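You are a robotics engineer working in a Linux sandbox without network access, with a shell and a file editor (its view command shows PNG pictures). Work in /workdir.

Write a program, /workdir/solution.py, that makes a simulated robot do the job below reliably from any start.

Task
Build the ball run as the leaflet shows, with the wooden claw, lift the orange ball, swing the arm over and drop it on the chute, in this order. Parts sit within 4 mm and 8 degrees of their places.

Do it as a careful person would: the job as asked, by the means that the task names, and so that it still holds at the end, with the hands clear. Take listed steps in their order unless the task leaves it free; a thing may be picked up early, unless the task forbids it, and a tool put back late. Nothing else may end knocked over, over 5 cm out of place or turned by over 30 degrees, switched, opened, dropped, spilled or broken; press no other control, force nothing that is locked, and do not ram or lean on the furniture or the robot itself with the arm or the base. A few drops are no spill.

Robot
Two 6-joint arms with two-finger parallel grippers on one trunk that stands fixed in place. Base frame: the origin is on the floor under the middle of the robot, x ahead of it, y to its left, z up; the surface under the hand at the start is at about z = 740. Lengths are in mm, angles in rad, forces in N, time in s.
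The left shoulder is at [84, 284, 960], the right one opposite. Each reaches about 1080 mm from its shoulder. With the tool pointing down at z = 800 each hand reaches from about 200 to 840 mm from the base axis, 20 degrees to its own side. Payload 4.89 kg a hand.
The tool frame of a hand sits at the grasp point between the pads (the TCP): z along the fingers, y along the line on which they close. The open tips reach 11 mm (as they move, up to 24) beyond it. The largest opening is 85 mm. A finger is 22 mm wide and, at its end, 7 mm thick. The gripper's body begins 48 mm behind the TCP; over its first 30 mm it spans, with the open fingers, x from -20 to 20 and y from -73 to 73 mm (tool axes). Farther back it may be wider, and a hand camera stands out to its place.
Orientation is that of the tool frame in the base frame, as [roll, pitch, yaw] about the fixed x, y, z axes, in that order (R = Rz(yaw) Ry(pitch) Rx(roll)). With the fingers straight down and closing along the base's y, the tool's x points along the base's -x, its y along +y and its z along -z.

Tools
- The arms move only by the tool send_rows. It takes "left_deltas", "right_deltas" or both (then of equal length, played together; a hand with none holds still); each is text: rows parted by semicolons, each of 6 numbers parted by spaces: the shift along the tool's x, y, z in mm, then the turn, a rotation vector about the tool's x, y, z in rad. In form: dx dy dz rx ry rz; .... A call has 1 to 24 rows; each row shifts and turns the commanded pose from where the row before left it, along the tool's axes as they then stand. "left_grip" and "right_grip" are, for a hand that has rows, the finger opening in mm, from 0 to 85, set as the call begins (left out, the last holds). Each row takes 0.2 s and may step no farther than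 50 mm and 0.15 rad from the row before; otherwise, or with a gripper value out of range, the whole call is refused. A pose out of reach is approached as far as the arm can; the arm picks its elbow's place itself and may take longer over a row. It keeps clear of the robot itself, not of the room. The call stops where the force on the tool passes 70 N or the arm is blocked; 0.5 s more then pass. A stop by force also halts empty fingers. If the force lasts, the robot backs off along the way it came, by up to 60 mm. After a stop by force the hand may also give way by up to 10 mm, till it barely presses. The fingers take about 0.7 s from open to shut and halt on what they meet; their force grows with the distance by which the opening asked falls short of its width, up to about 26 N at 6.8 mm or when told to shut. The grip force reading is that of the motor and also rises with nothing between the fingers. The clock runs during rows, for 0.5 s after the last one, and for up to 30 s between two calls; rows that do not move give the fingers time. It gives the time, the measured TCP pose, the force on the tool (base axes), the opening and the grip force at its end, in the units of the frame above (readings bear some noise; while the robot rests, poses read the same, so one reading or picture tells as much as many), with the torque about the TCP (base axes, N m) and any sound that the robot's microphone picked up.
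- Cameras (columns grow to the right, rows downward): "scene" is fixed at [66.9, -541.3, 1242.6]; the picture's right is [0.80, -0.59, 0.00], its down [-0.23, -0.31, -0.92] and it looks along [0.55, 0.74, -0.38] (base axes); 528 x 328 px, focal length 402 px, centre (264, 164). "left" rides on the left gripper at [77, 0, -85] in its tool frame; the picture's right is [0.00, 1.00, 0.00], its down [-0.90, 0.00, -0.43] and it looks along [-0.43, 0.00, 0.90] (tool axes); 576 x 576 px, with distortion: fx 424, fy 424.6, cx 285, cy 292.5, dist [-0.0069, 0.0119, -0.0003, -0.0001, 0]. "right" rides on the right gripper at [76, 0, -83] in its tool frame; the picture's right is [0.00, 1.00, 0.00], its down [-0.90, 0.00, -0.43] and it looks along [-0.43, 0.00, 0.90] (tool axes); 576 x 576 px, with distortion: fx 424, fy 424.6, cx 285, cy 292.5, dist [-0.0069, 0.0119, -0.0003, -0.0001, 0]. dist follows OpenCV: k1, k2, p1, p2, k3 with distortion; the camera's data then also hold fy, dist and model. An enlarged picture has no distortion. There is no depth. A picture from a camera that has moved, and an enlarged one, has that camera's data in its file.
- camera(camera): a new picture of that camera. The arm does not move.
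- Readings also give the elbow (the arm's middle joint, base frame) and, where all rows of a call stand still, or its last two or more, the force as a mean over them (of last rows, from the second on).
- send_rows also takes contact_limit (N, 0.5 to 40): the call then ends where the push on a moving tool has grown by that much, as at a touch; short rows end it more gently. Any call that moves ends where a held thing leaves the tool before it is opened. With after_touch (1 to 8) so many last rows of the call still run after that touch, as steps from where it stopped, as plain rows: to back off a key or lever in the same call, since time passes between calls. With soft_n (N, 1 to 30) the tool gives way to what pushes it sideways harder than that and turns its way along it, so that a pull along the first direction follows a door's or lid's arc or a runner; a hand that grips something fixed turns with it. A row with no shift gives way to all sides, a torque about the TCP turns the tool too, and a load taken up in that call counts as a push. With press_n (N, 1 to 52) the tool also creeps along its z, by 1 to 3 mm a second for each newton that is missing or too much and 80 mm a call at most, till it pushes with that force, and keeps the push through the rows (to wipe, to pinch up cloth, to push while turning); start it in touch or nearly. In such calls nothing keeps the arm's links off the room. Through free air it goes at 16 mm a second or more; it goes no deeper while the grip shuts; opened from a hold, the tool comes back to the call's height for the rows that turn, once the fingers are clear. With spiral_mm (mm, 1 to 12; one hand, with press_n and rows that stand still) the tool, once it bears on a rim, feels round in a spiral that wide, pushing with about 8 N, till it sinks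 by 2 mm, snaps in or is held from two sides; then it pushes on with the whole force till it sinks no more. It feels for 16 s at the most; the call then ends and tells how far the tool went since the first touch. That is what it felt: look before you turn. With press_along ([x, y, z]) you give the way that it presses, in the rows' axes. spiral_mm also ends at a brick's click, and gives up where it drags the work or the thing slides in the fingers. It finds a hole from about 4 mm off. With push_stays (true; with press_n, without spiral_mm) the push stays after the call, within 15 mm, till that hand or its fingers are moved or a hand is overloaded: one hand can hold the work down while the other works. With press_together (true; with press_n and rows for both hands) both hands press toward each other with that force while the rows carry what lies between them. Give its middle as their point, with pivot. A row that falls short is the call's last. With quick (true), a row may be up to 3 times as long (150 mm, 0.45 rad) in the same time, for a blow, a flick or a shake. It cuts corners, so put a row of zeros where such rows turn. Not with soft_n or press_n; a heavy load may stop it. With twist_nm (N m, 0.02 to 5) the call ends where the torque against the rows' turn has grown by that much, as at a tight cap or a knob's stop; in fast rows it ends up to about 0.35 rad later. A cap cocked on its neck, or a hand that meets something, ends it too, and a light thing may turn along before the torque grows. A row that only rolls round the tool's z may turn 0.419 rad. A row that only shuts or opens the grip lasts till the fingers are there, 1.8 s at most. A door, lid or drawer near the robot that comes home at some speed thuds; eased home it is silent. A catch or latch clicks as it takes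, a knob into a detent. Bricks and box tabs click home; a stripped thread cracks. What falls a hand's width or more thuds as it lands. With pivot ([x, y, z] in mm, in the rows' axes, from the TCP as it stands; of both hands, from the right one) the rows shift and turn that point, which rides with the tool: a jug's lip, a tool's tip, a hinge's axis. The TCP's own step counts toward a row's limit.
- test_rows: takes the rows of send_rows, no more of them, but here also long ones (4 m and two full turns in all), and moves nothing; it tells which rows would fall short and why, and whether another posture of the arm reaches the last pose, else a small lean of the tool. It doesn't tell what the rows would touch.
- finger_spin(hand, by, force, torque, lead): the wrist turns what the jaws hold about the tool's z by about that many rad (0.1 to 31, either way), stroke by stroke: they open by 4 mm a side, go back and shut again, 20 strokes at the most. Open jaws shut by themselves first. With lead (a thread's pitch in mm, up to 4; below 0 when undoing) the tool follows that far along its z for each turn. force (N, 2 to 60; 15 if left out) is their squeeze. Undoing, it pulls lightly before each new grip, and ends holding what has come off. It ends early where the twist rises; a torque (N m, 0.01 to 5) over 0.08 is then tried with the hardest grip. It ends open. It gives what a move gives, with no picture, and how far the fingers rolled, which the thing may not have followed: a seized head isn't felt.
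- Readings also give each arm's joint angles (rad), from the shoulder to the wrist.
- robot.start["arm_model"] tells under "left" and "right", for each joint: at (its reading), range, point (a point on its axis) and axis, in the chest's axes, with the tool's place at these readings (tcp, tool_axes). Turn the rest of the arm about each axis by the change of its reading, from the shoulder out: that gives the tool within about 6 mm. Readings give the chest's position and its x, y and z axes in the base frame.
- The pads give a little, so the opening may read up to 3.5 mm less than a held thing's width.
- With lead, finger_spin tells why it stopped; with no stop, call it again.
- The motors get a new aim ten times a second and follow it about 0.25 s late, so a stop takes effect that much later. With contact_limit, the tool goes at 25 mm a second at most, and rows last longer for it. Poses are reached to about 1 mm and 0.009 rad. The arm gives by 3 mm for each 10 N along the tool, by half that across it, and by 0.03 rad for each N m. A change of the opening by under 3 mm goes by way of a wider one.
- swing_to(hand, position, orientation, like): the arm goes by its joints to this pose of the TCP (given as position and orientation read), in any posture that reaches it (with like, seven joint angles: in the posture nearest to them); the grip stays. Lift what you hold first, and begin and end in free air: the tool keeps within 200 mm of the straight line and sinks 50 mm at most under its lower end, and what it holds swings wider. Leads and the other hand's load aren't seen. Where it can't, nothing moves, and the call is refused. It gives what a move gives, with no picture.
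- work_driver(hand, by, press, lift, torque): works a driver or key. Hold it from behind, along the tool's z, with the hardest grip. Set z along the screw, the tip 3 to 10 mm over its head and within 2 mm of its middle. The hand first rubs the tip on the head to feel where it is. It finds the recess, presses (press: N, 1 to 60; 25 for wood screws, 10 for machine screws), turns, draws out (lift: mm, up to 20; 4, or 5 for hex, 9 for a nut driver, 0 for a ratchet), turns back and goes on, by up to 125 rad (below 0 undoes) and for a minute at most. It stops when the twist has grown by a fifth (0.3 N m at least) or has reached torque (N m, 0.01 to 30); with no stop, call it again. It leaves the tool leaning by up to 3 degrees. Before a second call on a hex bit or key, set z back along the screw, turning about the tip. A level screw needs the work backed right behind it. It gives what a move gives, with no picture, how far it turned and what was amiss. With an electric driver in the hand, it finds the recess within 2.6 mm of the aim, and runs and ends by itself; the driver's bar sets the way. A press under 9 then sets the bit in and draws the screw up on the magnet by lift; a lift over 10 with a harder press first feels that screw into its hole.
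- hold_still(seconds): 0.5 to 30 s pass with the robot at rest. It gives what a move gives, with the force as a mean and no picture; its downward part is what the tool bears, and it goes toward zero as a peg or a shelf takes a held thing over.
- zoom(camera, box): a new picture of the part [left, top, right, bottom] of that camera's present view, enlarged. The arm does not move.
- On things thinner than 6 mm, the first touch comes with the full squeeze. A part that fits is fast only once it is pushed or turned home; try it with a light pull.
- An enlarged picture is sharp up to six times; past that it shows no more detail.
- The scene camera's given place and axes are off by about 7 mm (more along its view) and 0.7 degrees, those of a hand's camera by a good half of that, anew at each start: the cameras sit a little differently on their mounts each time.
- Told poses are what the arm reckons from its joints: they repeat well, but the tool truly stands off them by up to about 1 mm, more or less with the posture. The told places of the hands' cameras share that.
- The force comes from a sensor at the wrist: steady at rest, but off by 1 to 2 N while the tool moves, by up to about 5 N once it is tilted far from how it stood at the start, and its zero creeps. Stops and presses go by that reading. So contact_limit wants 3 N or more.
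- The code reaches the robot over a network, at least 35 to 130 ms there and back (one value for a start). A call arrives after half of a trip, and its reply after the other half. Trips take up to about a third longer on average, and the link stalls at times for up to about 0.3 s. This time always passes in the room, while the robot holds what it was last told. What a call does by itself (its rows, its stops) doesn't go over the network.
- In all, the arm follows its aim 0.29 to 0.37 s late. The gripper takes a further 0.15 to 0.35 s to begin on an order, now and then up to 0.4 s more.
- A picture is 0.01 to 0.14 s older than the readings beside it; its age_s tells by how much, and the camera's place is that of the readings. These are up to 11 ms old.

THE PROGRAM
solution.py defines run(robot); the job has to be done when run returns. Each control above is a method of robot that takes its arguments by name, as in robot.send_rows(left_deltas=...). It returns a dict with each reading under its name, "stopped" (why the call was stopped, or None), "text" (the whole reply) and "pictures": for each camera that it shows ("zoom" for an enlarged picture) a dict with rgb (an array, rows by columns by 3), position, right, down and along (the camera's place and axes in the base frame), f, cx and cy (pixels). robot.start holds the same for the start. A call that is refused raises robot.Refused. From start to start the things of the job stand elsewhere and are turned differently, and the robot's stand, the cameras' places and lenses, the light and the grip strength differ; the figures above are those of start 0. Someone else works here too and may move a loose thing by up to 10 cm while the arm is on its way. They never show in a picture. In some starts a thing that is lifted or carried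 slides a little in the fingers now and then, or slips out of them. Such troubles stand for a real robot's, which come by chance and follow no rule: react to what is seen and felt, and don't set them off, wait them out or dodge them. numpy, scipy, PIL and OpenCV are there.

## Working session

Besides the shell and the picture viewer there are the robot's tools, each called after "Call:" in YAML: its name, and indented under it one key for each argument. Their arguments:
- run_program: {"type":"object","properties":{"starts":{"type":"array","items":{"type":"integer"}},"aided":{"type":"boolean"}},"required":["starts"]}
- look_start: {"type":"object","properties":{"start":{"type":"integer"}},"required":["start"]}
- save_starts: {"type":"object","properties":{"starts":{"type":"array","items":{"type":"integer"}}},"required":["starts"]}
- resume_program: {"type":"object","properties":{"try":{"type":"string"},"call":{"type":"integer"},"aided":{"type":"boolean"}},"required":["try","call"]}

Start 0 reads:
time: 0.0
left_position: [617.2, 380.4, 1108.9]
left_orientation: [-3.14, 0.002, -3.141]
left_contact_force: [0.0, 0.0, 0.0]
left_wrist_torque: [0.0, 0.0, 0.0]
left_opening: 85.2
left_grasp_force: 0.1
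left_joint angles: [-0.171, 0.12, 0.0, 1.531, 1.651, 1.569, -0.171]
left_elbow: [110.8, 422.1, 1381.9]
right_position: [534.1, -169.2, 1145.2]
right_orientation: [-3.142, 0.0, -3.141]
right_contact_force: [0.0, 0.0, 0.0]
right_wrist_torque: [0.0, 0.0, 0.0]
right_opening: 85.2
right_grasp_force: 0.0
right_joint angles: [0.234, 0.065, 0.0, 1.499, 1.564, 1.571, 0.234]
right_elbow: [85.1, -407.1, 1384.0]
chest position: [0.0, 0.1, 960.2]
chest axes: [[1.0, 0.0, 0.0], [0.0, 1.0, 0.0], [0.0, 0.0, 1.0]]
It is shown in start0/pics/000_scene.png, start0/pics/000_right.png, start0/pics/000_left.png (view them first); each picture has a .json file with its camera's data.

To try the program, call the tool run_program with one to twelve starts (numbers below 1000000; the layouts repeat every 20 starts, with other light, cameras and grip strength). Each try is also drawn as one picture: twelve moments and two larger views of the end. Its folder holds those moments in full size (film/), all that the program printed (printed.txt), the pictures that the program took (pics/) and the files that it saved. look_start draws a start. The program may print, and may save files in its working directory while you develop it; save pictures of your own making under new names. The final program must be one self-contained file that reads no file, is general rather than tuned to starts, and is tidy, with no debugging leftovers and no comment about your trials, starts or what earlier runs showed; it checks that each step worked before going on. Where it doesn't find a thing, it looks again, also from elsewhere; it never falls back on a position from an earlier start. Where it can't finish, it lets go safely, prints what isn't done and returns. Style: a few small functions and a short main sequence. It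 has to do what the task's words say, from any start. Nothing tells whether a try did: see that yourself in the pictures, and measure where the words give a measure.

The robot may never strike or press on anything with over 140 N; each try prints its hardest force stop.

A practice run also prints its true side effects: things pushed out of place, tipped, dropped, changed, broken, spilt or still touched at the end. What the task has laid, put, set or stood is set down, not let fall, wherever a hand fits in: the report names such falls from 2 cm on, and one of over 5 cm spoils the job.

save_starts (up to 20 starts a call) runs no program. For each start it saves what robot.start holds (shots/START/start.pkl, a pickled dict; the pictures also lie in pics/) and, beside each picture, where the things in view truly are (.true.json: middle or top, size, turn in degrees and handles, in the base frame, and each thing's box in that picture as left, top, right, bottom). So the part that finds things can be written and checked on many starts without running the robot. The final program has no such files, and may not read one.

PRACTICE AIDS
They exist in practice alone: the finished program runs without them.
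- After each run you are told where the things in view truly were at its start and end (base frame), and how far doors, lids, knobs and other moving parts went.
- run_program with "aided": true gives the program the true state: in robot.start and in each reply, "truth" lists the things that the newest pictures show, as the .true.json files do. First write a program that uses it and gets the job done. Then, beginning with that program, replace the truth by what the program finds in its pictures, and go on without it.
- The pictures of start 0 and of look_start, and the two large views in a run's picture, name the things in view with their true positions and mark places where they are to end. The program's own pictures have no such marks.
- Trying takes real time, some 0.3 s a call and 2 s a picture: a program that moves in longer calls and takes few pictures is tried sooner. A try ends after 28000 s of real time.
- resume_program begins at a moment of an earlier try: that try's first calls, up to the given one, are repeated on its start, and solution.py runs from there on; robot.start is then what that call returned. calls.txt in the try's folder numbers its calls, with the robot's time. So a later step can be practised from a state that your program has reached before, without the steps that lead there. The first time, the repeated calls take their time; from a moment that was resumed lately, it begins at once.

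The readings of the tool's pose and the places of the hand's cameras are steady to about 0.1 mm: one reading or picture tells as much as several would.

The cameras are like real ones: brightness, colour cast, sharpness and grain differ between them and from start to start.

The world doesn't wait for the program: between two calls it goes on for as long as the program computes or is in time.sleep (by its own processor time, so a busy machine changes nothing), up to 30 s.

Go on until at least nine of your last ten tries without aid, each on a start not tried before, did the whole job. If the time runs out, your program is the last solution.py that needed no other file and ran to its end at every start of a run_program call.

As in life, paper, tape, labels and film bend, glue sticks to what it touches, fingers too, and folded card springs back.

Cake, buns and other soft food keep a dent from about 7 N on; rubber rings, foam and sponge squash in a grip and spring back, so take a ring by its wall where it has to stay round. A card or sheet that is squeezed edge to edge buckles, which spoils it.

```bash
cd /workdir; ls -laR . | head -50; for f in start0/pics/*.json; do echo $f; cat $f; echo; done; nproc; free -g
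```

```text
.:
total 16
drwxr-xr-x  4 agent agent 4096 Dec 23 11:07 .
drwxr-xr-x 22 root  root  4096 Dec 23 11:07 ..
drwxr-xr-x  2 agent agent 4096 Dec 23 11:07 pics
drwxr-xr-x  3 agent agent 4096 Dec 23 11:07 start0

./pics:
total 8
drwxr-xr-x 2 agent agent 4096 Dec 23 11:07 .
drwxr-xr-x 4 agent agent 4096 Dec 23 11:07 ..

./start0:
total 12
drwxr-xr-x 3 agent agent 4096 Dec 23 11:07 .
drwxr-xr-x 4 agent agent 4096 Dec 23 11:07 ..
drwxr-xr-x 2 agent agent 4096 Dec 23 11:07 pics

./start0/pics:
total 1196
drwxr-xr-x 2 agent agent   4096 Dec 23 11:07 .
drwxr-xr-x 3 agent agent   4096 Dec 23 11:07 ..
-rw-r--r-- 1 agent agent    275 Jan  1  1970 000_left.json
-rw-r--r-- 1 agent agent 434688 Jan  1  1970 000_left.png
-rw-r--r-- 1 agent agent    276 Jan  1  1970 000_right.json
-rw-r--r-- 1 agent agent 456286 Jan  1  1970 000_right.png
-rw-r--r-- 1 agent agent    194 Jan  1  1970 000_scene.json
-rw-r--r-- 1 agent agent 303289 Jan  1  1970 000_scene.png
start0/pics/000_left.json
{"position": [539.9, 381.1, 1194.0], "right": [0.0011, 1.0, -0.0014], "down": [0.9025, -0.0004, 0.4307], "along": [0.4307, -0.0017, -0.9025], "f": 424.0, "cx": 285.0, "cy": 292.5, "fy": 424.6, "dist": [-0.0069, 0.0119, -0.0003, -0.0001, 0], "model": "radial", "age_s": 0.028}
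start0/pics/000_right.json
{"position": [457.9, -169.0, 1228.5], "right": [0.0011, 1.0, -0.0004], "down": [0.9029, -0.0009, 0.4297], "along": [0.4297, -0.0008, -0.9029], "f": 424.0, "cx": 285.0, "cy": 292.5, "fy": 424.6, "dist": [-0.0069, 0.0119, -0.0003, -0.0001, 0], "model": "radial", "age_s": 0.029}
start0/pics/000_scene.json
{"position": [66.9, -541.3, 1242.6], "right": [0.8042, -0.5944, 0.0], "down": [-0.2284, -0.309, -0.9232], "along": [0.5487, 0.7424, -0.3843], "f": 401.5, "cx": 264.0, "cy": 164.0, "age_s": 0.04}
2
               total        used        free      shared  buff/cache   available
Mem:               3           0           3           0           0           3
Swap:              0           0           0
```

View /workdir/start0/pics/000_scene.png

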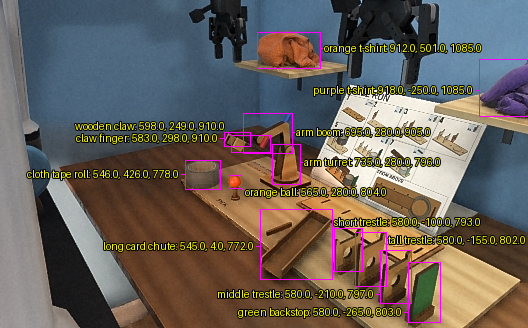

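View /workdir/start0/pics/000_right.png

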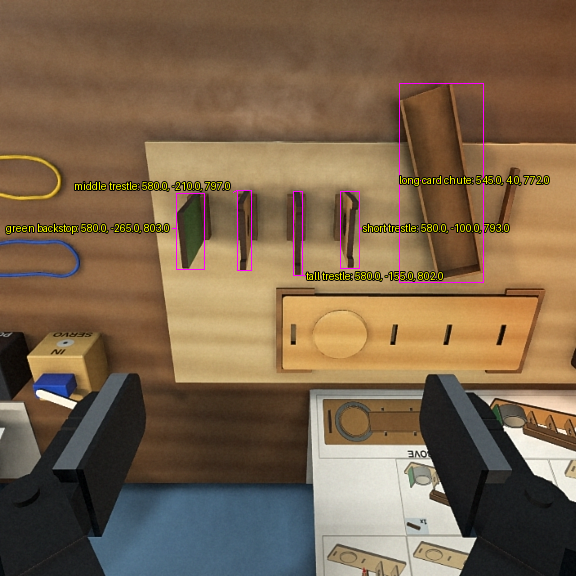

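View /workdir/start0/pics/000_left.png

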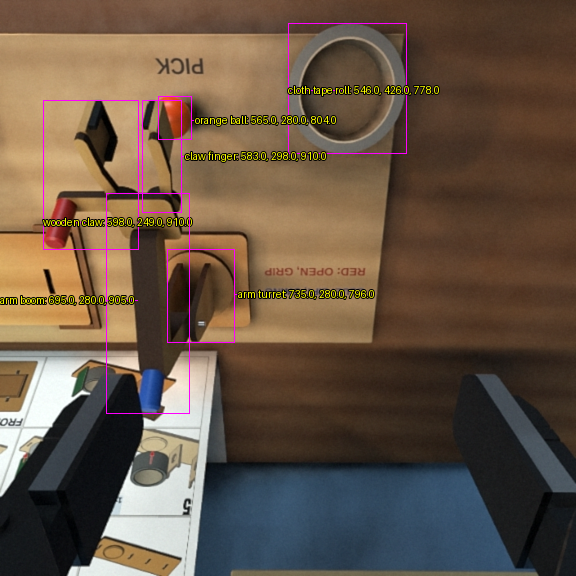

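Call:
save_starts:
  starts: [0,1,2,3,4,5,6,7,8,9,10,11,12,13,14,15,16,17,18,19]

```text
shots/0: start.pkl, pics/000_scene.true.json, pics/000_right.true.json, pics/000_left.true.json
shots/1: start.pkl, pics/000_scene.true.json, pics/000_right.true.json, pics/000_left.true.json
shots/2: start.pkl, pics/000_scene.true.json, pics/000_right.true.json, pics/000_left.true.json
shots/3: start.pkl, pics/000_scene.true.json, pics/000_right.true.json, pics/000_left.true.json
shots/4: start.pkl, pics/000_scene.true.json, pics/000_right.true.json, pics/000_left.true.json
shots/5: start.pkl, pics/000_scene.true.json, pics/000_right.true.json, pics/000_left.true.json
shots/6: start.pkl, pics/000_scene.true.json, pics/000_right.true.json, pics/000_left.true.json
shots/7: start.pkl, pics/000_scene.true.json, pics/000_right.true.json, pics/000_left.true.json
shots/8: start.pkl, pics/000_scene.true.json, pics/000_right.true.json, pics/000_left.true.json
shots/9: start.pkl, pics/000_scene.true.json, pics/000_right.true.json, pics/000_left.true.json
shots/10: start.pkl, pics/000_scene.true.json, pics/000_right.true.json, pics/000_left.true.json
shots/11: start.pkl, pics/000_scene.true.json, pics/000_right.true.json, pics/000_left.true.json
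shots/12: start.pkl, pics/000_scene.true.json, pics/000_right.true.json, pics/000_left.true.json
shots/13: start.pkl, pics/000_scene.true.json, pics/000_right.true.json, pics/000_left.true.json
shots/14: start.pkl, pics/000_scene.true.json, pics/000_right.true.json, pics/000_left.true.json
shots/15: start.pkl, pics/000_scene.true.json, pics/000_right.true.json, pics/000_left.true.json
shots/16: start.pkl, pics/000_scene.true.json, pics/000_right.true.json, pics/000_left.true.json
shots/17: start.pkl, pics/000_scene.true.json, pics/000_right.true.json, pics/000_left.true.json
shots/18: start.pkl, pics/000_scene.true.json, pics/000_right.true.json, pics/000_left.true.json
shots/19: start.pkl, pics/000_scene.true.json, pics/000_right.true.json, pics/000_left.true.json
```

```bash
cd /workdir; ls -R shots | head -40; for f in shots/0/pics/*.true.json; do echo $f; cat $f; echo; done; python3 -c "
import pickle
d=pickle.load(open('shots/0/start.pkl','rb'))
for k,v in d.items():
    if k!='pictures': print(k,v)
for k,v in d['pictures'].items(): print(k,{a:b for a,b in v.items() if a!='rgb'})
"; python3 -c "import cv2,scipy,numpy;print(cv2.__version__,scipy.__version__,numpy.__version__)"; pip list 2>/dev/null
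```

```text
shots:
0
1
10
11
12
13
14
15
16
17
18
19
2
3
4
5
6
7
8
9

shots/0:
pics
start.pkl

shots/0/pics:
000_left.json
000_left.png
000_left.true.json
000_right.json
000_right.png
000_right.true.json
000_scene.json
000_scene.png
000_scene.true.json

shots/1:
pics
start.pkl
shots/0/pics/000_left.true.json
{"time_s": 0.0, "things": [{"name": "tall trestle", "centre": [580.0, -155.0, 802.0], "size": [68.0, 6.0, 97.0], "yaw": 0.0, "tilt": 0, "foot_top_z": [754.0, 851.0]}, {"name": "middle trestle", "centre": [580.0, -210.0, 797.0], "size": [68.0, 6.0, 87.0], "yaw": 0.0, "tilt": 0, "foot_top_z": [754.0, 841.0]}, {"name": "short trestle", "centre": [580.0, -100.0, 793.0], "size": [68.0, 6.0, 77.0], "yaw": 0.0, "tilt": 0, "foot_top_z": [754.0, 831.0]}, {"name": "long card chute", "centre": [545.0, 4.0, 772.0], "size": [200.0, 50.0, 33.0], "yaw": -162.0, "tilt": 13, "foot_top_z": [743.0, 801.0]}, {"name": "cloth tape roll", "centre": [546.0, 426.0, 778.0], "size": [96.0, 96.0, 48.0], "yaw": 159.0, "tilt": 0, "foot_top_z": [754.0, 802.0], "box": [288, 23, 406, 153]}, {"name": "green backstop", "centre": [580.0, -265.0, 803.0], "size": [56.0, 6.0, 98.0], "yaw": 0.0, "tilt": 0, "foot_top_z": [754.0, 852.0]}, {"name": "wooden claw", "centre": [598.0, 249.0, 910.0], "handles": [[624.0, 228.0, 919.0]], "moves": "turns", "axis": [0.57, 0.0, 0.82], "pivot": [612.0, 267.0, 901.0], "now": 0.0, "shut_open": [0.0, 22.0], "box": [43, 100, 138, 249]}, {"name": "orange ball", "centre": [565.0, 280.0, 804.0], "size": [33.0, 33.0, 33.0], "yaw": 90.0, "tilt": 0, "foot_top_z": [788.0, 821.0], "box": [158, 96, 191, 139]}, {"name": "claw finger", "centre": [583.0, 298.0, 910.0], "moves": "turns", "axis": [-0.57, 0.0, -0.82], "pivot": [612.0, 293.0, 901.0], "now": 0.0, "shut_open": [0.0, 22.0],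 "box": [142, 100, 181, 212]}, {"name": "arm boom", "centre": [695.0, 280.0, 905.0], "handles": [[739.0, 280.0, 947.0]], "moves": "turns", "axis": [0.0, 1.0, 0.0], "pivot": [735.0, 280.0, 854.0], "now": 34.8, "shut_open": [0.0, 35.0], "box": [106, 193, 189, 413]}, {"name": "orange t-shirt", "centre": [912.0, 501.0, 1085.0], "corners": [[825.0, 462.0, 1060.0], [883.0, 386.0, 1060.0], [1014.0, 458.0, 1052.0], [879.0, 594.0, 1097.0]], "top_z": 1145.0, "own_corners": [[885.0, 543.0, 1051.0], [922.0, 504.0, 1051.0], [888.0, 392.0, 1051.0], [878.0, 470.0, 1051.0]], "lies_open": 0.16, "neck": [897.0, 479.0, 1120.0]}, {"name": "arm turret", "centre": [735.0, 280.0, 796.0], "moves": "turns", "axis": [0.0, 0.0, 1.0], "pivot": [735.0, 280.0, 772.0], "now": 0.0, "shut_open": [0.0, 90.0], "box": [167, 249, 234, 342]}, {"name": "purple t-shirt", "centre": [918.0, -250.0, 1085.0], "corners": [[830.0, -312.0, 1065.0], [1002.0, -326.0, 1052.0], [975.0, -162.0, 1059.0], [867.0, -153.0, 1062.0]], "top_z": 1166.0, "own_corners": [[969.0, -261.0, 1052.0], [963.0, -224.0, 1051.0], [891.0, -191.0, 1051.0], [924.0, -362.0, 1057.0]], "lies_open": 0.17, "neck": [869.0, -263.0, 1051.0]}]}
shots/0/pics/000_right.true.json
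{"time_s": 0.0, "things": [{"name": "tall trestle", "centre": [580.0, -155.0, 802.0], "size": [68.0, 6.0, 97.0], "yaw": 0.0, "tilt": 0, "foot_top_z": [754.0, 851.0], "box": [293, 191, 302, 275]}, {"name": "middle trestle", "centre": [580.0, -210.0, 797.0], "size": [68.0, 6.0, 87.0], "yaw": 0.0, "tilt": 0, "foot_top_z": [754.0, 841.0], "box": [237, 190, 251, 270]}, {"name": "short trestle", "centre": [580.0, -100.0, 793.0], "size": [68.0, 6.0, 77.0], "yaw": 0.0, "tilt": 0, "foot_top_z": [754.0, 831.0], "box": [340, 191, 359, 268]}, {"name": "long card chute", "centre": [545.0, 4.0, 772.0], "size": [200.0, 50.0, 33.0], "yaw": -162.0, "tilt": 13, "foot_top_z": [743.0, 801.0], "box": [399, 83, 483, 282]}, {"name": "cloth tape roll", "centre": [546.0, 426.0, 778.0], "size": [96.0, 96.0, 48.0], "yaw": 159.0, "tilt": 0, "foot_top_z": [754.0, 802.0]}, {"name": "green backstop", "centre": [580.0, -265.0, 803.0], "size": [56.0, 6.0, 98.0], "yaw": 0.0, "tilt": 0, "foot_top_z": [754.0, 852.0], "box": [176, 193, 204, 269]}, {"name": "wooden claw", "centre": [598.0, 249.0, 910.0], "handles": [[624.0, 228.0, 919.0]], "moves": "turns", "axis": [0.57, 0.0, 0.82], "pivot": [612.0, 267.0, 901.0], "now": 0.0, "shut_open": [0.0, 22.0]}, {"name": "orange ball", "centre": [565.0, 280.0, 804.0], "size": [33.0, 33.0, 33.0], "yaw": 90.0, "tilt": 0, "foot_top_z": [788.0, 821.0]}, {"name": "claw finger", "centre": [583.0, 298.0, 910.0], "moves": "turns", "axis": [-0.57, 0.0, -0.82], "pivot": [612.0, 293.0, 901.0], "now": 0.0, "shut_open": [0.0, 22.0]}, {"name": "arm boom", "centre": [695.0, 280.0, 905.0], "handles": [[739.0, 280.0, 947.0]], "moves": "turns", "axis": [0.0, 1.0, 0.0], "pivot": [735.0, 280.0, 854.0], "now": 34.8, "shut_open": [0.0, 35.0]}, {"name": "orange t-shirt", "centre": [912.0,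 501.0, 1085.0], "corners": [[825.0, 462.0, 1060.0], [883.0, 386.0, 1060.0], [1014.0, 458.0, 1052.0], [879.0, 594.0, 1097.0]], "top_z": 1145.0, "own_corners": [[885.0, 543.0, 1051.0], [922.0, 504.0, 1051.0], [888.0, 392.0, 1051.0], [878.0, 470.0, 1051.0]], "lies_open": 0.16, "neck": [897.0, 479.0, 1120.0]}, {"name": "arm turret", "centre": [735.0, 280.0, 796.0], "moves": "turns", "axis": [0.0, 0.0, 1.0], "pivot": [735.0, 280.0, 772.0], "now": 0.0, "shut_open": [0.0, 90.0]}, {"name": "purple t-shirt", "centre": [918.0, -250.0, 1085.0], "corners": [[830.0, -312.0, 1065.0], [1002.0, -326.0, 1052.0], [975.0, -162.0, 1059.0], [867.0, -153.0, 1062.0]], "top_z": 1166.0, "own_corners": [[969.0, -261.0, 1052.0], [963.0, -224.0, 1051.0], [891.0, -191.0, 1051.0], [924.0, -362.0, 1057.0]], "lies_open": 0.17, "neck": [869.0, -263.0, 1051.0]}]}
shots/0/pics/000_scene.true.json
{"time_s": 0.0, "things": [{"name": "tall trestle", "centre": [580.0, -155.0, 802.0], "size": [68.0, 6.0, 97.0], "yaw": 0.0, "tilt": 0, "foot_top_z": [754.0, 851.0], "box": [355, 232, 386, 286]}, {"name": "middle trestle", "centre": [580.0, -210.0, 797.0], "size": [68.0, 6.0, 87.0], "yaw": 0.0, "tilt": 0, "foot_top_z": [754.0, 841.0], "box": [380, 250, 411, 303]}, {"name": "short trestle", "centre": [580.0, -100.0, 793.0], "size": [68.0, 6.0, 77.0], "yaw": 0.0, "tilt": 0, "foot_top_z": [754.0, 831.0], "box": [334, 228, 362, 271]}, {"name": "long card chute", "centre": [545.0, 4.0, 772.0], "size": [200.0, 50.0, 33.0], "yaw": -162.0, "tilt": 13, "foot_top_z": [743.0, 801.0], "box": [260, 209, 332, 279]}, {"name": "cloth tape roll", "centre": [546.0, 426.0, 778.0], "size": [96.0, 96.0, 48.0], "yaw": 159.0, "tilt": 0, "foot_top_z": [754.0, 802.0], "box": [185, 160, 220, 189]}, {"name": "green backstop", "centre": [580.0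, -265.0, 803.0], "size": [56.0, 6.0, 98.0], "yaw": 0.0, "tilt": 0, "foot_top_z": [754.0, 852.0], "box": [408, 262, 440, 322]}, {"name": "wooden claw", "centre": [598.0, 249.0, 910.0], "handles": [[624.0, 228.0, 919.0]], "moves": "turns", "axis": [0.57, 0.0, 0.82], "pivot": [612.0, 267.0, 901.0], "now": 0.0, "shut_open": [0.0, 22.0], "box": [231, 135, 270, 152]}, {"name": "orange ball", "centre": [565.0, 280.0, 804.0], "size": [33.0, 33.0, 33.0], "yaw": 90.0, "tilt": 0, "foot_top_z": [788.0, 821.0], "box": [229, 175, 241, 188]}, {"name": "claw finger", "centre": [583.0, 298.0, 910.0], "moves": "turns", "axis": [-0.57, 0.0, -0.82], "pivot": [612.0, 293.0, 901.0], "now": 0.0, "shut_open": [0.0, 22.0], "box": [224, 132, 250, 146]}, {"name": "arm boom", "centre": [695.0, 280.0, 905.0], "handles": [[739.0, 280.0, 947.0]], "moves": "turns", "axis": [0.0, 1.0, 0.0], "pivot": [735.0, 280.0, 854.0], "now": 34.8, "shut_open": [0.0, 35.0], "box": [243, 113, 292, 153]}, {"name": "orange t-shirt", "centre": [912.0, 501.0, 1085.0], "corners": [[825.0, 462.0, 1060.0], [883.0, 386.0, 1060.0], [1014.0, 458.0, 1052.0], [879.0, 594.0, 1097.0]], "top_z": 1145.0, "own_corners": [[885.0, 543.0, 1051.0], [922.0, 504.0, 1051.0], [888.0, 392.0, 1051.0], [878.0, 470.0, 1051.0]], "lies_open": 0.16, "neck": [897.0, 479.0, 1120.0], "box": [257, 32, 320, 68]}, {"name": "arm turret", "centre": [735.0, 280.0, 796.0], "moves": "turns", "axis": [0.0, 0.0, 1.0], "pivot": [735.0, 280.0, 772.0], "now": 0.0, "shut_open": [0.0, 90.0], "box": [272, 144, 300, 184]}, {"name": "purple t-shirt", "centre": [918.0, -250.0, 1085.0], "corners": [[830.0, -312.0, 1065.0], [1002.0, -326.0, 1052.0], [975.0, -162.0, 1059.0], [867.0, -153.0, 1062.0]], "top_z": 1166.0, "own_corners": [[969.0, -261.0, 1052.0], [963.0, -224.0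, 1051.0], [891.0, -191.0, 1051.0], [924.0, -362.0, 1057.0]], "lies_open": 0.17, "neck": [869.0, -263.0, 1051.0], "box": [479, 59, 528, 116]}]}
stopped None
text time: 0.0
left_position: [617.2, 380.4, 1108.9]
left_orientation: [-3.14, 0.002, -3.141]
left_contact_force: [0.0, 0.0, 0.0]
left_wrist_torque: [0.0, 0.0, 0.0]
left_opening: 85.2
left_grasp_force: 0.1
left_joint angles: [-0.171, 0.12, 0.0, 1.531, 1.651, 1.569, -0.171]
left_elbow: [110.8, 422.1, 1381.9]
right_position: [534.1, -169.2, 1145.2]
right_orientation: [-3.142, 0.0, -3.141]
right_contact_force: [0.0, 0.0, 0.0]
right_wrist_torque: [0.0, 0.0, 0.0]
right_opening: 85.2
right_grasp_force: 0.0
right_joint angles: [0.234, 0.065, 0.0, 1.499, 1.564, 1.571, 0.234]
right_elbow: [85.1, -407.1, 1384.0]
chest position: [0.0, 0.1, 960.2]
chest axes: [[1.0, 0.0, 0.0], [0.0, 1.0, 0.0], [0.0, 0.0, 1.0]]
time 0.0
left_position [617.2, 380.4, 1108.9]
left_orientation [-3.14, 0.002, -3.141]
left_contact_force [0.0, 0.0, 0.0]
left_wrist_torque [0.0, 0.0, 0.0]
left_opening 85.2
left_grasp_force 0.1
left_joint angles [-0.171, 0.12, 0.0, 1.531, 1.651, 1.569, -0.171]
left_elbow [110.8, 422.1, 1381.9]
right_position [534.1, -169.2, 1145.2]
right_orientation [-3.142, 0.0, -3.141]
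right_contact_force [0.0, 0.0, 0.0]
right_wrist_torque [0.0, 0.0, 0.0]
right_opening 85.2
right_grasp_force 0.0
right_joint angles [0.234, 0.065, 0.0, 1.499, 1.564, 1.571, 0.234]
right_elbow [85.1, -407.1, 1384.0]
chest position [0.0, 0.1, 960.2]
chest axes [[1.0, 0.0, 0.0], [0.0, 1.0, 0.0], [0.0, 0.0, 1.0]]
arm_model {'left': {'at': [-0.17174, 0.12008, 0.0, 1.53048, 1.65195, 1.5694, -0.17174], 'range': [[-2.96706, 2.96706], [-1.65806, 1.95477], [0.0, 0.0], [0.03491, 2.86234], [-1.15192, 4.76475], [-2.96706, 2.96706], [-3.05433, 3.05433]], 'point': [[60.0, 420.0, 0.0], [83.6, 284.0, 0.0], [83.6, 284.0, 0.0], [111.4, 421.8, 421.9], [496.4, 488.5, 390.7], [518.1, 363.4, 390.7], [616.8, 380.4, 290.8]], 'axis': [[0.0, 0.0, -1.0], [-0.1708, 0.9853, 0.0], [0.0, 0.0, 0.0], [-0.1708, 0.9853, 0.0], [0.1708, -0.9853, 0.0], [0.9853, 0.1708, 0.0014], [-0.0016, 0.0012, 1.0]], 'slides': [False, False, False, False, False, False, False], 'tcp': [617.0, 380.2, 148.8], 'tool_axes': [[-1.0, 0.0001, -0.0016], [0.0001, 1.0, -0.0012], [0.0016, -0.0012, -1.0]]}, 'right': {'at': [0.23387, 0.06423, 0.0, 1.49837, 1.56294, 1.57115, 0.23353], 'range': [[-2.96706, 2.96706], [-1.65806, 1.95477], [0.0, 0.0], [0.03491, 2.86234], [-1.15192, 4.76475], [-2.96706, 2.96706], [-3.05433, 3.05433]], 'point': [[60.0, -420.0, 0.0], [28.0, -285.8, 0.0], [28.0, -285.8, 0.0], [84.9, -406.9, 424.1], [466.2, -316.1, 427.3], [436.8, -192.5, 427.3], [534.1, -169.4, 327.3]], 'axis': [[0.0, 0.0, 1.0], [-0.2317, 0.9728, 0.0], [0.0, 0.0, 0.0], [-0.2317, 0.9728, 0.0], [0.2317, -0.9728, 0.0], [-0.9728, -0.2317, -0.0003], [0.0004, -0.0003, -1.0]], 'slides': [False, False, False, False, False, False, False], 'tcp': [534.2, -169.4, 185.3], 'tool_axes': [[-1.0, -0.0003, -0.0004], [-0.0003, 1.0, -0.0003], [0.0004, -0.0003, -1.0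]]}}
scene {'position': array([  66.9, -541.3, 1242.6]), 'right': array([ 0.8042, -0.5944,  0.    ]), 'down': array([-0.2284, -0.309 , -0.9232]), 'along': array([ 0.5487,  0.7424, -0.3843]), 'f': 401.5, 'cx': 264.0, 'cy': 164.0, 'age_s': 0.04}
right {'position': array([ 457.9, -169. , 1228.5]), 'right': array([ 1.1e-03,  1.0e+00, -4.0e-04]), 'down': array([ 9.029e-01, -9.000e-04,  4.297e-01]), 'along': array([ 4.297e-01, -8.000e-04, -9.029e-01]), 'f': 424.0, 'cx': 285.0, 'cy': 292.5, 'fy': 424.6, 'dist': array([-0.0069,  0.0119, -0.0003, -0.0001,  0.    ]), 'model': 'radial', 'age_s': 0.029}
left {'position': array([ 539.9,  381.1, 1194. ]), 'right': array([ 0.0011,  1.    , -0.0014]), 'down': array([ 9.025e-01, -4.000e-04,  4.307e-01]), 'along': array([ 0.4307, -0.0017, -0.9025]), 'f': 424.0, 'cx': 285.0, 'cy': 292.5, 'fy': 424.6, 'dist': array([-0.0069,  0.0119, -0.0003, -0.0001,  0.    ]), 'model': 'radial', 'age_s': 0.028}
4.12.0 1.16.1 2.3.5
```

```bash
cd /workdir; mkdir -p dev; cat > dev/sheet.py <<'E'
import cv2, numpy as np, sys
def sheet(files,out,cols,scale=1.0,rot=False):
    ims=[cv2.imread(f) for f in files]
    if rot: ims=[cv2.rotate(i,cv2.ROTATE_180) for i in ims]
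    ims=[cv2.resize(i,None,fx=scale,fy=scale,interpolation=cv2.INTER_AREA if scale<1 else cv2.INTER_CUBIC) for i in ims]
    h=max(i.shape[0] for i in ims);w=max(i.shape[1] for i in ims)
    rows=(len(ims)+cols-1)//cols
    S=np.zeros((rows*h,cols*w,3),np.uint8)
    for k,i in enumerate(ims):
        S[k//cols*h:k//cols*h+i.shape[0],k%cols*w:k%cols*w+i.shape[1]]=i
        cv2.putText(S,'/'.join(files[k].split('/')[-3:]).replace('pics/','')[:-4],(k%cols*w+4,k//cols*h+14),0,0.45,(0,255,255),1)
    cv2.imwrite(out,S)
if __name__=='__main__':
    sheet(sys.argv[4:],sys.argv[1],int(sys.argv[2]),float(sys.argv[3]))
E
python3 dev/sheet.py /tmp/a.png 4 0.9 $(for i in $(seq 0 19); do echo shots/$i/pics/000_scene.png; done)
python3 - <<'E'
import json,pickle
for s in range(20):
    d=pickle.load(open(f'shots/{s}/start.pkl','rb'))
    print(s,d['left_position'],d['right_position'],d['chest position'])
    t=json.load(open(f'shots/{s}/pics/000_scene.true.json'))['things']
    for x in t:
        print('   ',x['name'],x['centre'],x.get('size',''),x.get('yaw',''),x.get('tilt',''),x.get('now',''),x.get('shut_open',''), x.get('axis','')) if s<6 else None
E
```

```text
0 [617.2, 380.4, 1108.9] [534.1, -169.2, 1145.2] [0.0, 0.1, 960.2]
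    tall trestle [580.0, -155.0, 802.0] [68.0, 6.0, 97.0] 0.0 0   
    middle trestle [580.0, -210.0, 797.0] [68.0, 6.0, 87.0] 0.0 0   
    short trestle [580.0, -100.0, 793.0] [68.0, 6.0, 77.0] 0.0 0   
    long card chute [545.0, 4.0, 772.0] [200.0, 50.0, 33.0] -162.0 13   
    cloth tape roll [546.0, 426.0, 778.0] [96.0, 96.0, 48.0] 159.0 0   
    green backstop [580.0, -265.0, 803.0] [56.0, 6.0, 98.0] 0.0 0   
    wooden claw [598.0, 249.0, 910.0]    0.0 [0.0, 22.0] [0.57, 0.0, 0.82]
    orange ball [565.0, 280.0, 804.0] [33.0, 33.0, 33.0] 90.0 0   
    claw finger [583.0, 298.0, 910.0]    0.0 [0.0, 22.0] [-0.57, 0.0, -0.82]
    arm boom [695.0, 280.0, 905.0]    34.8 [0.0, 35.0] [0.0, 1.0, 0.0]
    orange t-shirt [912.0, 501.0, 1085.0]      
    arm turret [735.0, 280.0, 796.0]    0.0 [0.0, 90.0] [0.0, 0.0, 1.0]
    purple t-shirt [918.0, -250.0, 1085.0]      
1 [469.7, 65.5, 1138.1] [562.6, -343.0, 1089.7] [0.1, -0.2, 960.0]
    tall trestle [680.0, -355.0, 802.0] [68.0, 6.0, 97.0] 0.0 0   
    middle trestle [680.0, -410.0, 797.0] [68.0, 6.0, 87.0] 0.0 0   
    short trestle [680.0, -300.0, 793.0] [68.0, 6.0, 77.0] 0.0 0   
    long card chute [680.0, -173.0, 773.0] [200.0, 50.0, 33.0] 87.0 0   
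    cloth tape roll [565.0, 15.0, 772.0] [96.0, 96.0, 48.0] -163.0 10   
    green backstop [680.0, -465.0, 803.0] [56.0, 6.0, 98.0] 0.0 0   
    wooden claw [698.0, 50.0, 910.0]    0.0 [0.0, 22.0] [0.57, 0.0, 0.82]
    orange ball [665.0, 80.0, 804.0] [33.0, 33.0, 33.0] 90.0 0   
    claw finger [683.0, 98.0, 910.0]    0.0 [0.0, 22.0] [-0.57, 0.0, -0.82]
    arm boom [795.0, 80.0, 905.0]    34.8 [0.0, 35.0] [0.0, 1.0, 0.0]
    course plate [835.0, -210.0, 761.0] [320.0, 110.0, 14.0] -90.0 0   
2 [527.1, 190.9, 1133.6] [602.7, -303.9, 1145.3] [-0.1, 0.1, 959.9]
    tall trestle [680.0, -255.0, 802.0] [68.0, 6.0, 97.0] 0.0 0   
    middle trestle [680.0, -310.0, 797.0] [68.0, 6.0, 87.0] 0.0 0   
    short trestle [680.0, -200.0, 793.0] [68.0, 6.0, 77.0] 0.0 0   
    long card chute [698.0, -79.0, 773.0] [200.0, 50.0, 33.0] 110.0 4   
    cloth tape roll [736.0, 326.0, 778.0] [96.0, 96.0, 48.0] -144.0 0   
    green backstop [680.0, -365.0, 803.0] [56.0, 6.0, 98.0] 0.0 0   
    wooden claw [698.0, 150.0, 910.0]    0.0 [0.0, 22.0] [0.57, 0.0, 0.82]
    orange ball [665.0, 180.0, 804.0] [33.0, 33.0, 33.0] 90.0 0   
    claw finger [683.0, 198.0, 910.0]    0.0 [0.0, 22.0] [-0.57, 0.0, -0.82]
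    arm boom [795.0, 180.0, 905.0]    34.8 [0.0, 35.0] [0.0, 1.0, 0.0]
    purple t-shirt [1018.0, -350.0, 1085.0]      
3 [603.4, 325.5, 1143.7] [640.7, -180.7, 1066.1] [-0.1, -0.1, 960.1]
    tall trestle [580.0, -205.0, 802.0] [68.0, 6.0, 97.0] 0.0 0   
    middle trestle [580.0, -260.0, 797.0] [68.0, 6.0, 87.0] 0.0 0   
    short trestle [580.0, -150.0, 793.0] [68.0, 6.0, 77.0] 0.0 0   
    long card chute [596.0, 66.0, 771.0] [200.0, 50.0, 33.0] 89.0 5   
    cloth tape roll [551.0, 442.0, 776.0] [96.0, 96.0, 48.0] -85.0 15   
    green backstop [580.0, -315.0, 803.0] [56.0, 6.0, 98.0] 0.0 0   
    wooden claw [598.0, 199.0, 910.0]    0.0 [0.0, 22.0] [0.57, 0.0, 0.82]
    orange ball [565.0, 230.0, 804.0] [33.0, 33.0, 33.0] 90.0 0   
    claw finger [583.0, 248.0, 910.0]    0.0 [0.0, 22.0] [-0.57, 0.0, -0.82]
    arm boom [695.0, 230.0, 905.0]    34.8 [0.0, 35.0] [0.0, 1.0, 0.0]
    purple t-shirt [918.0, -300.0, 1085.0]      
    orange t-shirt [912.0, 451.0, 1085.0]      
    course plate [735.0, -60.0, 761.0] [320.0, 110.0, 14.0] -90.0 0   
    arm deck [660.0, 30.0, 765.0] [800.0, 320.0, 49.0] -90.0 0   
    arm turret [735.0, 230.0, 796.0]    0.0 [0.0, 90.0] [0.0, 0.0, 1.0]
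    ball run leaflet [936.0, 36.0, 873.0] [420.0, 193.0, 265.0] -89.0 0   
4 [525.4, 193.3, 1136.5] [514.4, -222.8, 1157.5] [0.1, 0.1, 959.8]
    tall trestle [580.0, -255.0, 802.0] [68.0, 6.0, 97.0] 0.0 0   
    middle trestle [580.0, -310.0, 797.0] [68.0, 6.0, 87.0] 0.0 0   
    short trestle [580.0, -200.0, 793.0] [68.0, 6.0, 77.0] 0.0 0   
    long card chute [571.0, 45.0, 772.0] [200.0, 50.0, 33.0] -84.0 1   
    cloth tape roll [482.0, 297.0, 774.0] [96.0, 96.0, 48.0] -73.0 13   
    green backstop [580.0, -365.0, 803.0] [56.0, 6.0, 98.0] 0.0 0   
    wooden claw [598.0, 149.0, 910.0]    0.0 [0.0, 22.0] [0.57, 0.0, 0.82]
    orange ball [565.0, 180.0, 804.0] [33.0, 33.0, 33.0] 90.0 0   
    claw finger [583.0, 198.0, 910.0]    0.0 [0.0, 22.0] [-0.57, 0.0, -0.82]
    arm boom [695.0, 180.0, 905.0]    34.8 [0.0, 35.0] [0.0, 1.0, 0.0]
    arm turret [735.0, 180.0, 796.0]    0.0 [0.0, 90.0] [0.0, 0.0, 1.0]
    purple t-shirt [918.0, -350.0, 1085.0]      
5 [600.1, 226.3, 1103.8] [608.5, -253.5, 1138.8] [-0.0, -0.1, 960.1]
    tall trestle [580.0, -255.0, 802.0] [68.0, 6.0, 97.0] 0.0 0   
    middle trestle [580.0, -310.0, 797.0] [68.0, 6.0, 87.0] 0.0 0   
    short trestle [580.0, -200.0, 793.0] [68.0, 6.0, 77.0] 0.0 0   
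    long card chute [537.0, -73.0, 771.0] [200.0, 50.0, 33.0] -3.0 19   
    cloth tape roll [545.0, 390.0, 776.0] [96.0, 96.0, 48.0] -172.0 16   
    green backstop [580.0, -365.0, 803.0] [56.0, 6.0, 98.0] 0.0 0   
    wooden claw [598.0, 149.0, 910.0]    0.0 [0.0, 22.0] [0.57, 0.0, 0.82]
    orange ball [565.0, 180.0, 804.0] [33.0, 33.0, 33.0] 90.0 0   
    claw finger [583.0, 198.0, 910.0]    0.0 [0.0, 22.0] [-0.57, 0.0, -0.82]
    arm boom [695.0, 180.0, 905.0]    34.8 [0.0, 35.0] [0.0, 1.0, 0.0]
    purple t-shirt [918.0, -350.0, 1085.0]      
    arm turret [735.0, 180.0, 796.0]    0.0 [0.0, 90.0] [0.0, 0.0, 1.0]
    course plate [735.0, -110.0, 761.0] [320.0, 110.0, 14.0] -90.0 0   
    arm deck [660.0, -20.0, 765.0] [800.0, 320.0, 49.0] -90.0 0   
6 [592.8, 318.9, 1077.5] [554.9, -261.3, 1073.9] [-0.1, -0.1, 959.8]
7 [577.6, 242.7, 1062.3] [511.3, -229.7, 1140.7] [0.2, -0.1, 960.0]
8 [535.2, 327.4, 1062.9] [625.0, -244.3, 1128.6] [-0.0, -0.1, 960.0]
9 [516.7, 216.4, 1088.8] [488.1, -275.4, 1160.4] [-0.0, 0.0, 960.0]
10 [489.7, 272.2, 1091.5] [525.0, -194.6, 1084.1] [-0.2, -0.0, 960.1]
11 [569.3, 171.1, 1056.9] [525.9, -193.1, 1093.5] [0.0, -0.1, 959.9]
12 [675.9, 338.0, 1075.2] [610.1, -317.7, 1086.3] [0.1, 0.1, 959.9]
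13 [547.5, 121.0, 1123.0] [597.8, -316.3, 1123.7] [0.0, -0.1, 960.0]
14 [511.0, 230.7, 1145.7] [533.2, -172.8, 1099.9] [-0.1, -0.1, 959.9]
15 [593.2, 147.6, 1099.5] [606.6, -346.1, 1066.3] [-0.0, -0.1, 960.1]
16 [542.5, 141.1, 1106.1] [616.9, -347.6, 1157.7] [-0.2, -0.2, 959.9]
17 [507.9, 237.4, 1062.3] [510.3, -231.6, 1049.9] [-0.1, 0.2, 960.0]
18 [471.9, 48.5, 1134.2] [555.8, -435.8, 1158.2] [-0.1, -0.1, 959.8]
19 [544.8, 130.9, 1102.3] [579.4, -326.6, 1057.9] [-0.1, 0.1, 960.1]
```

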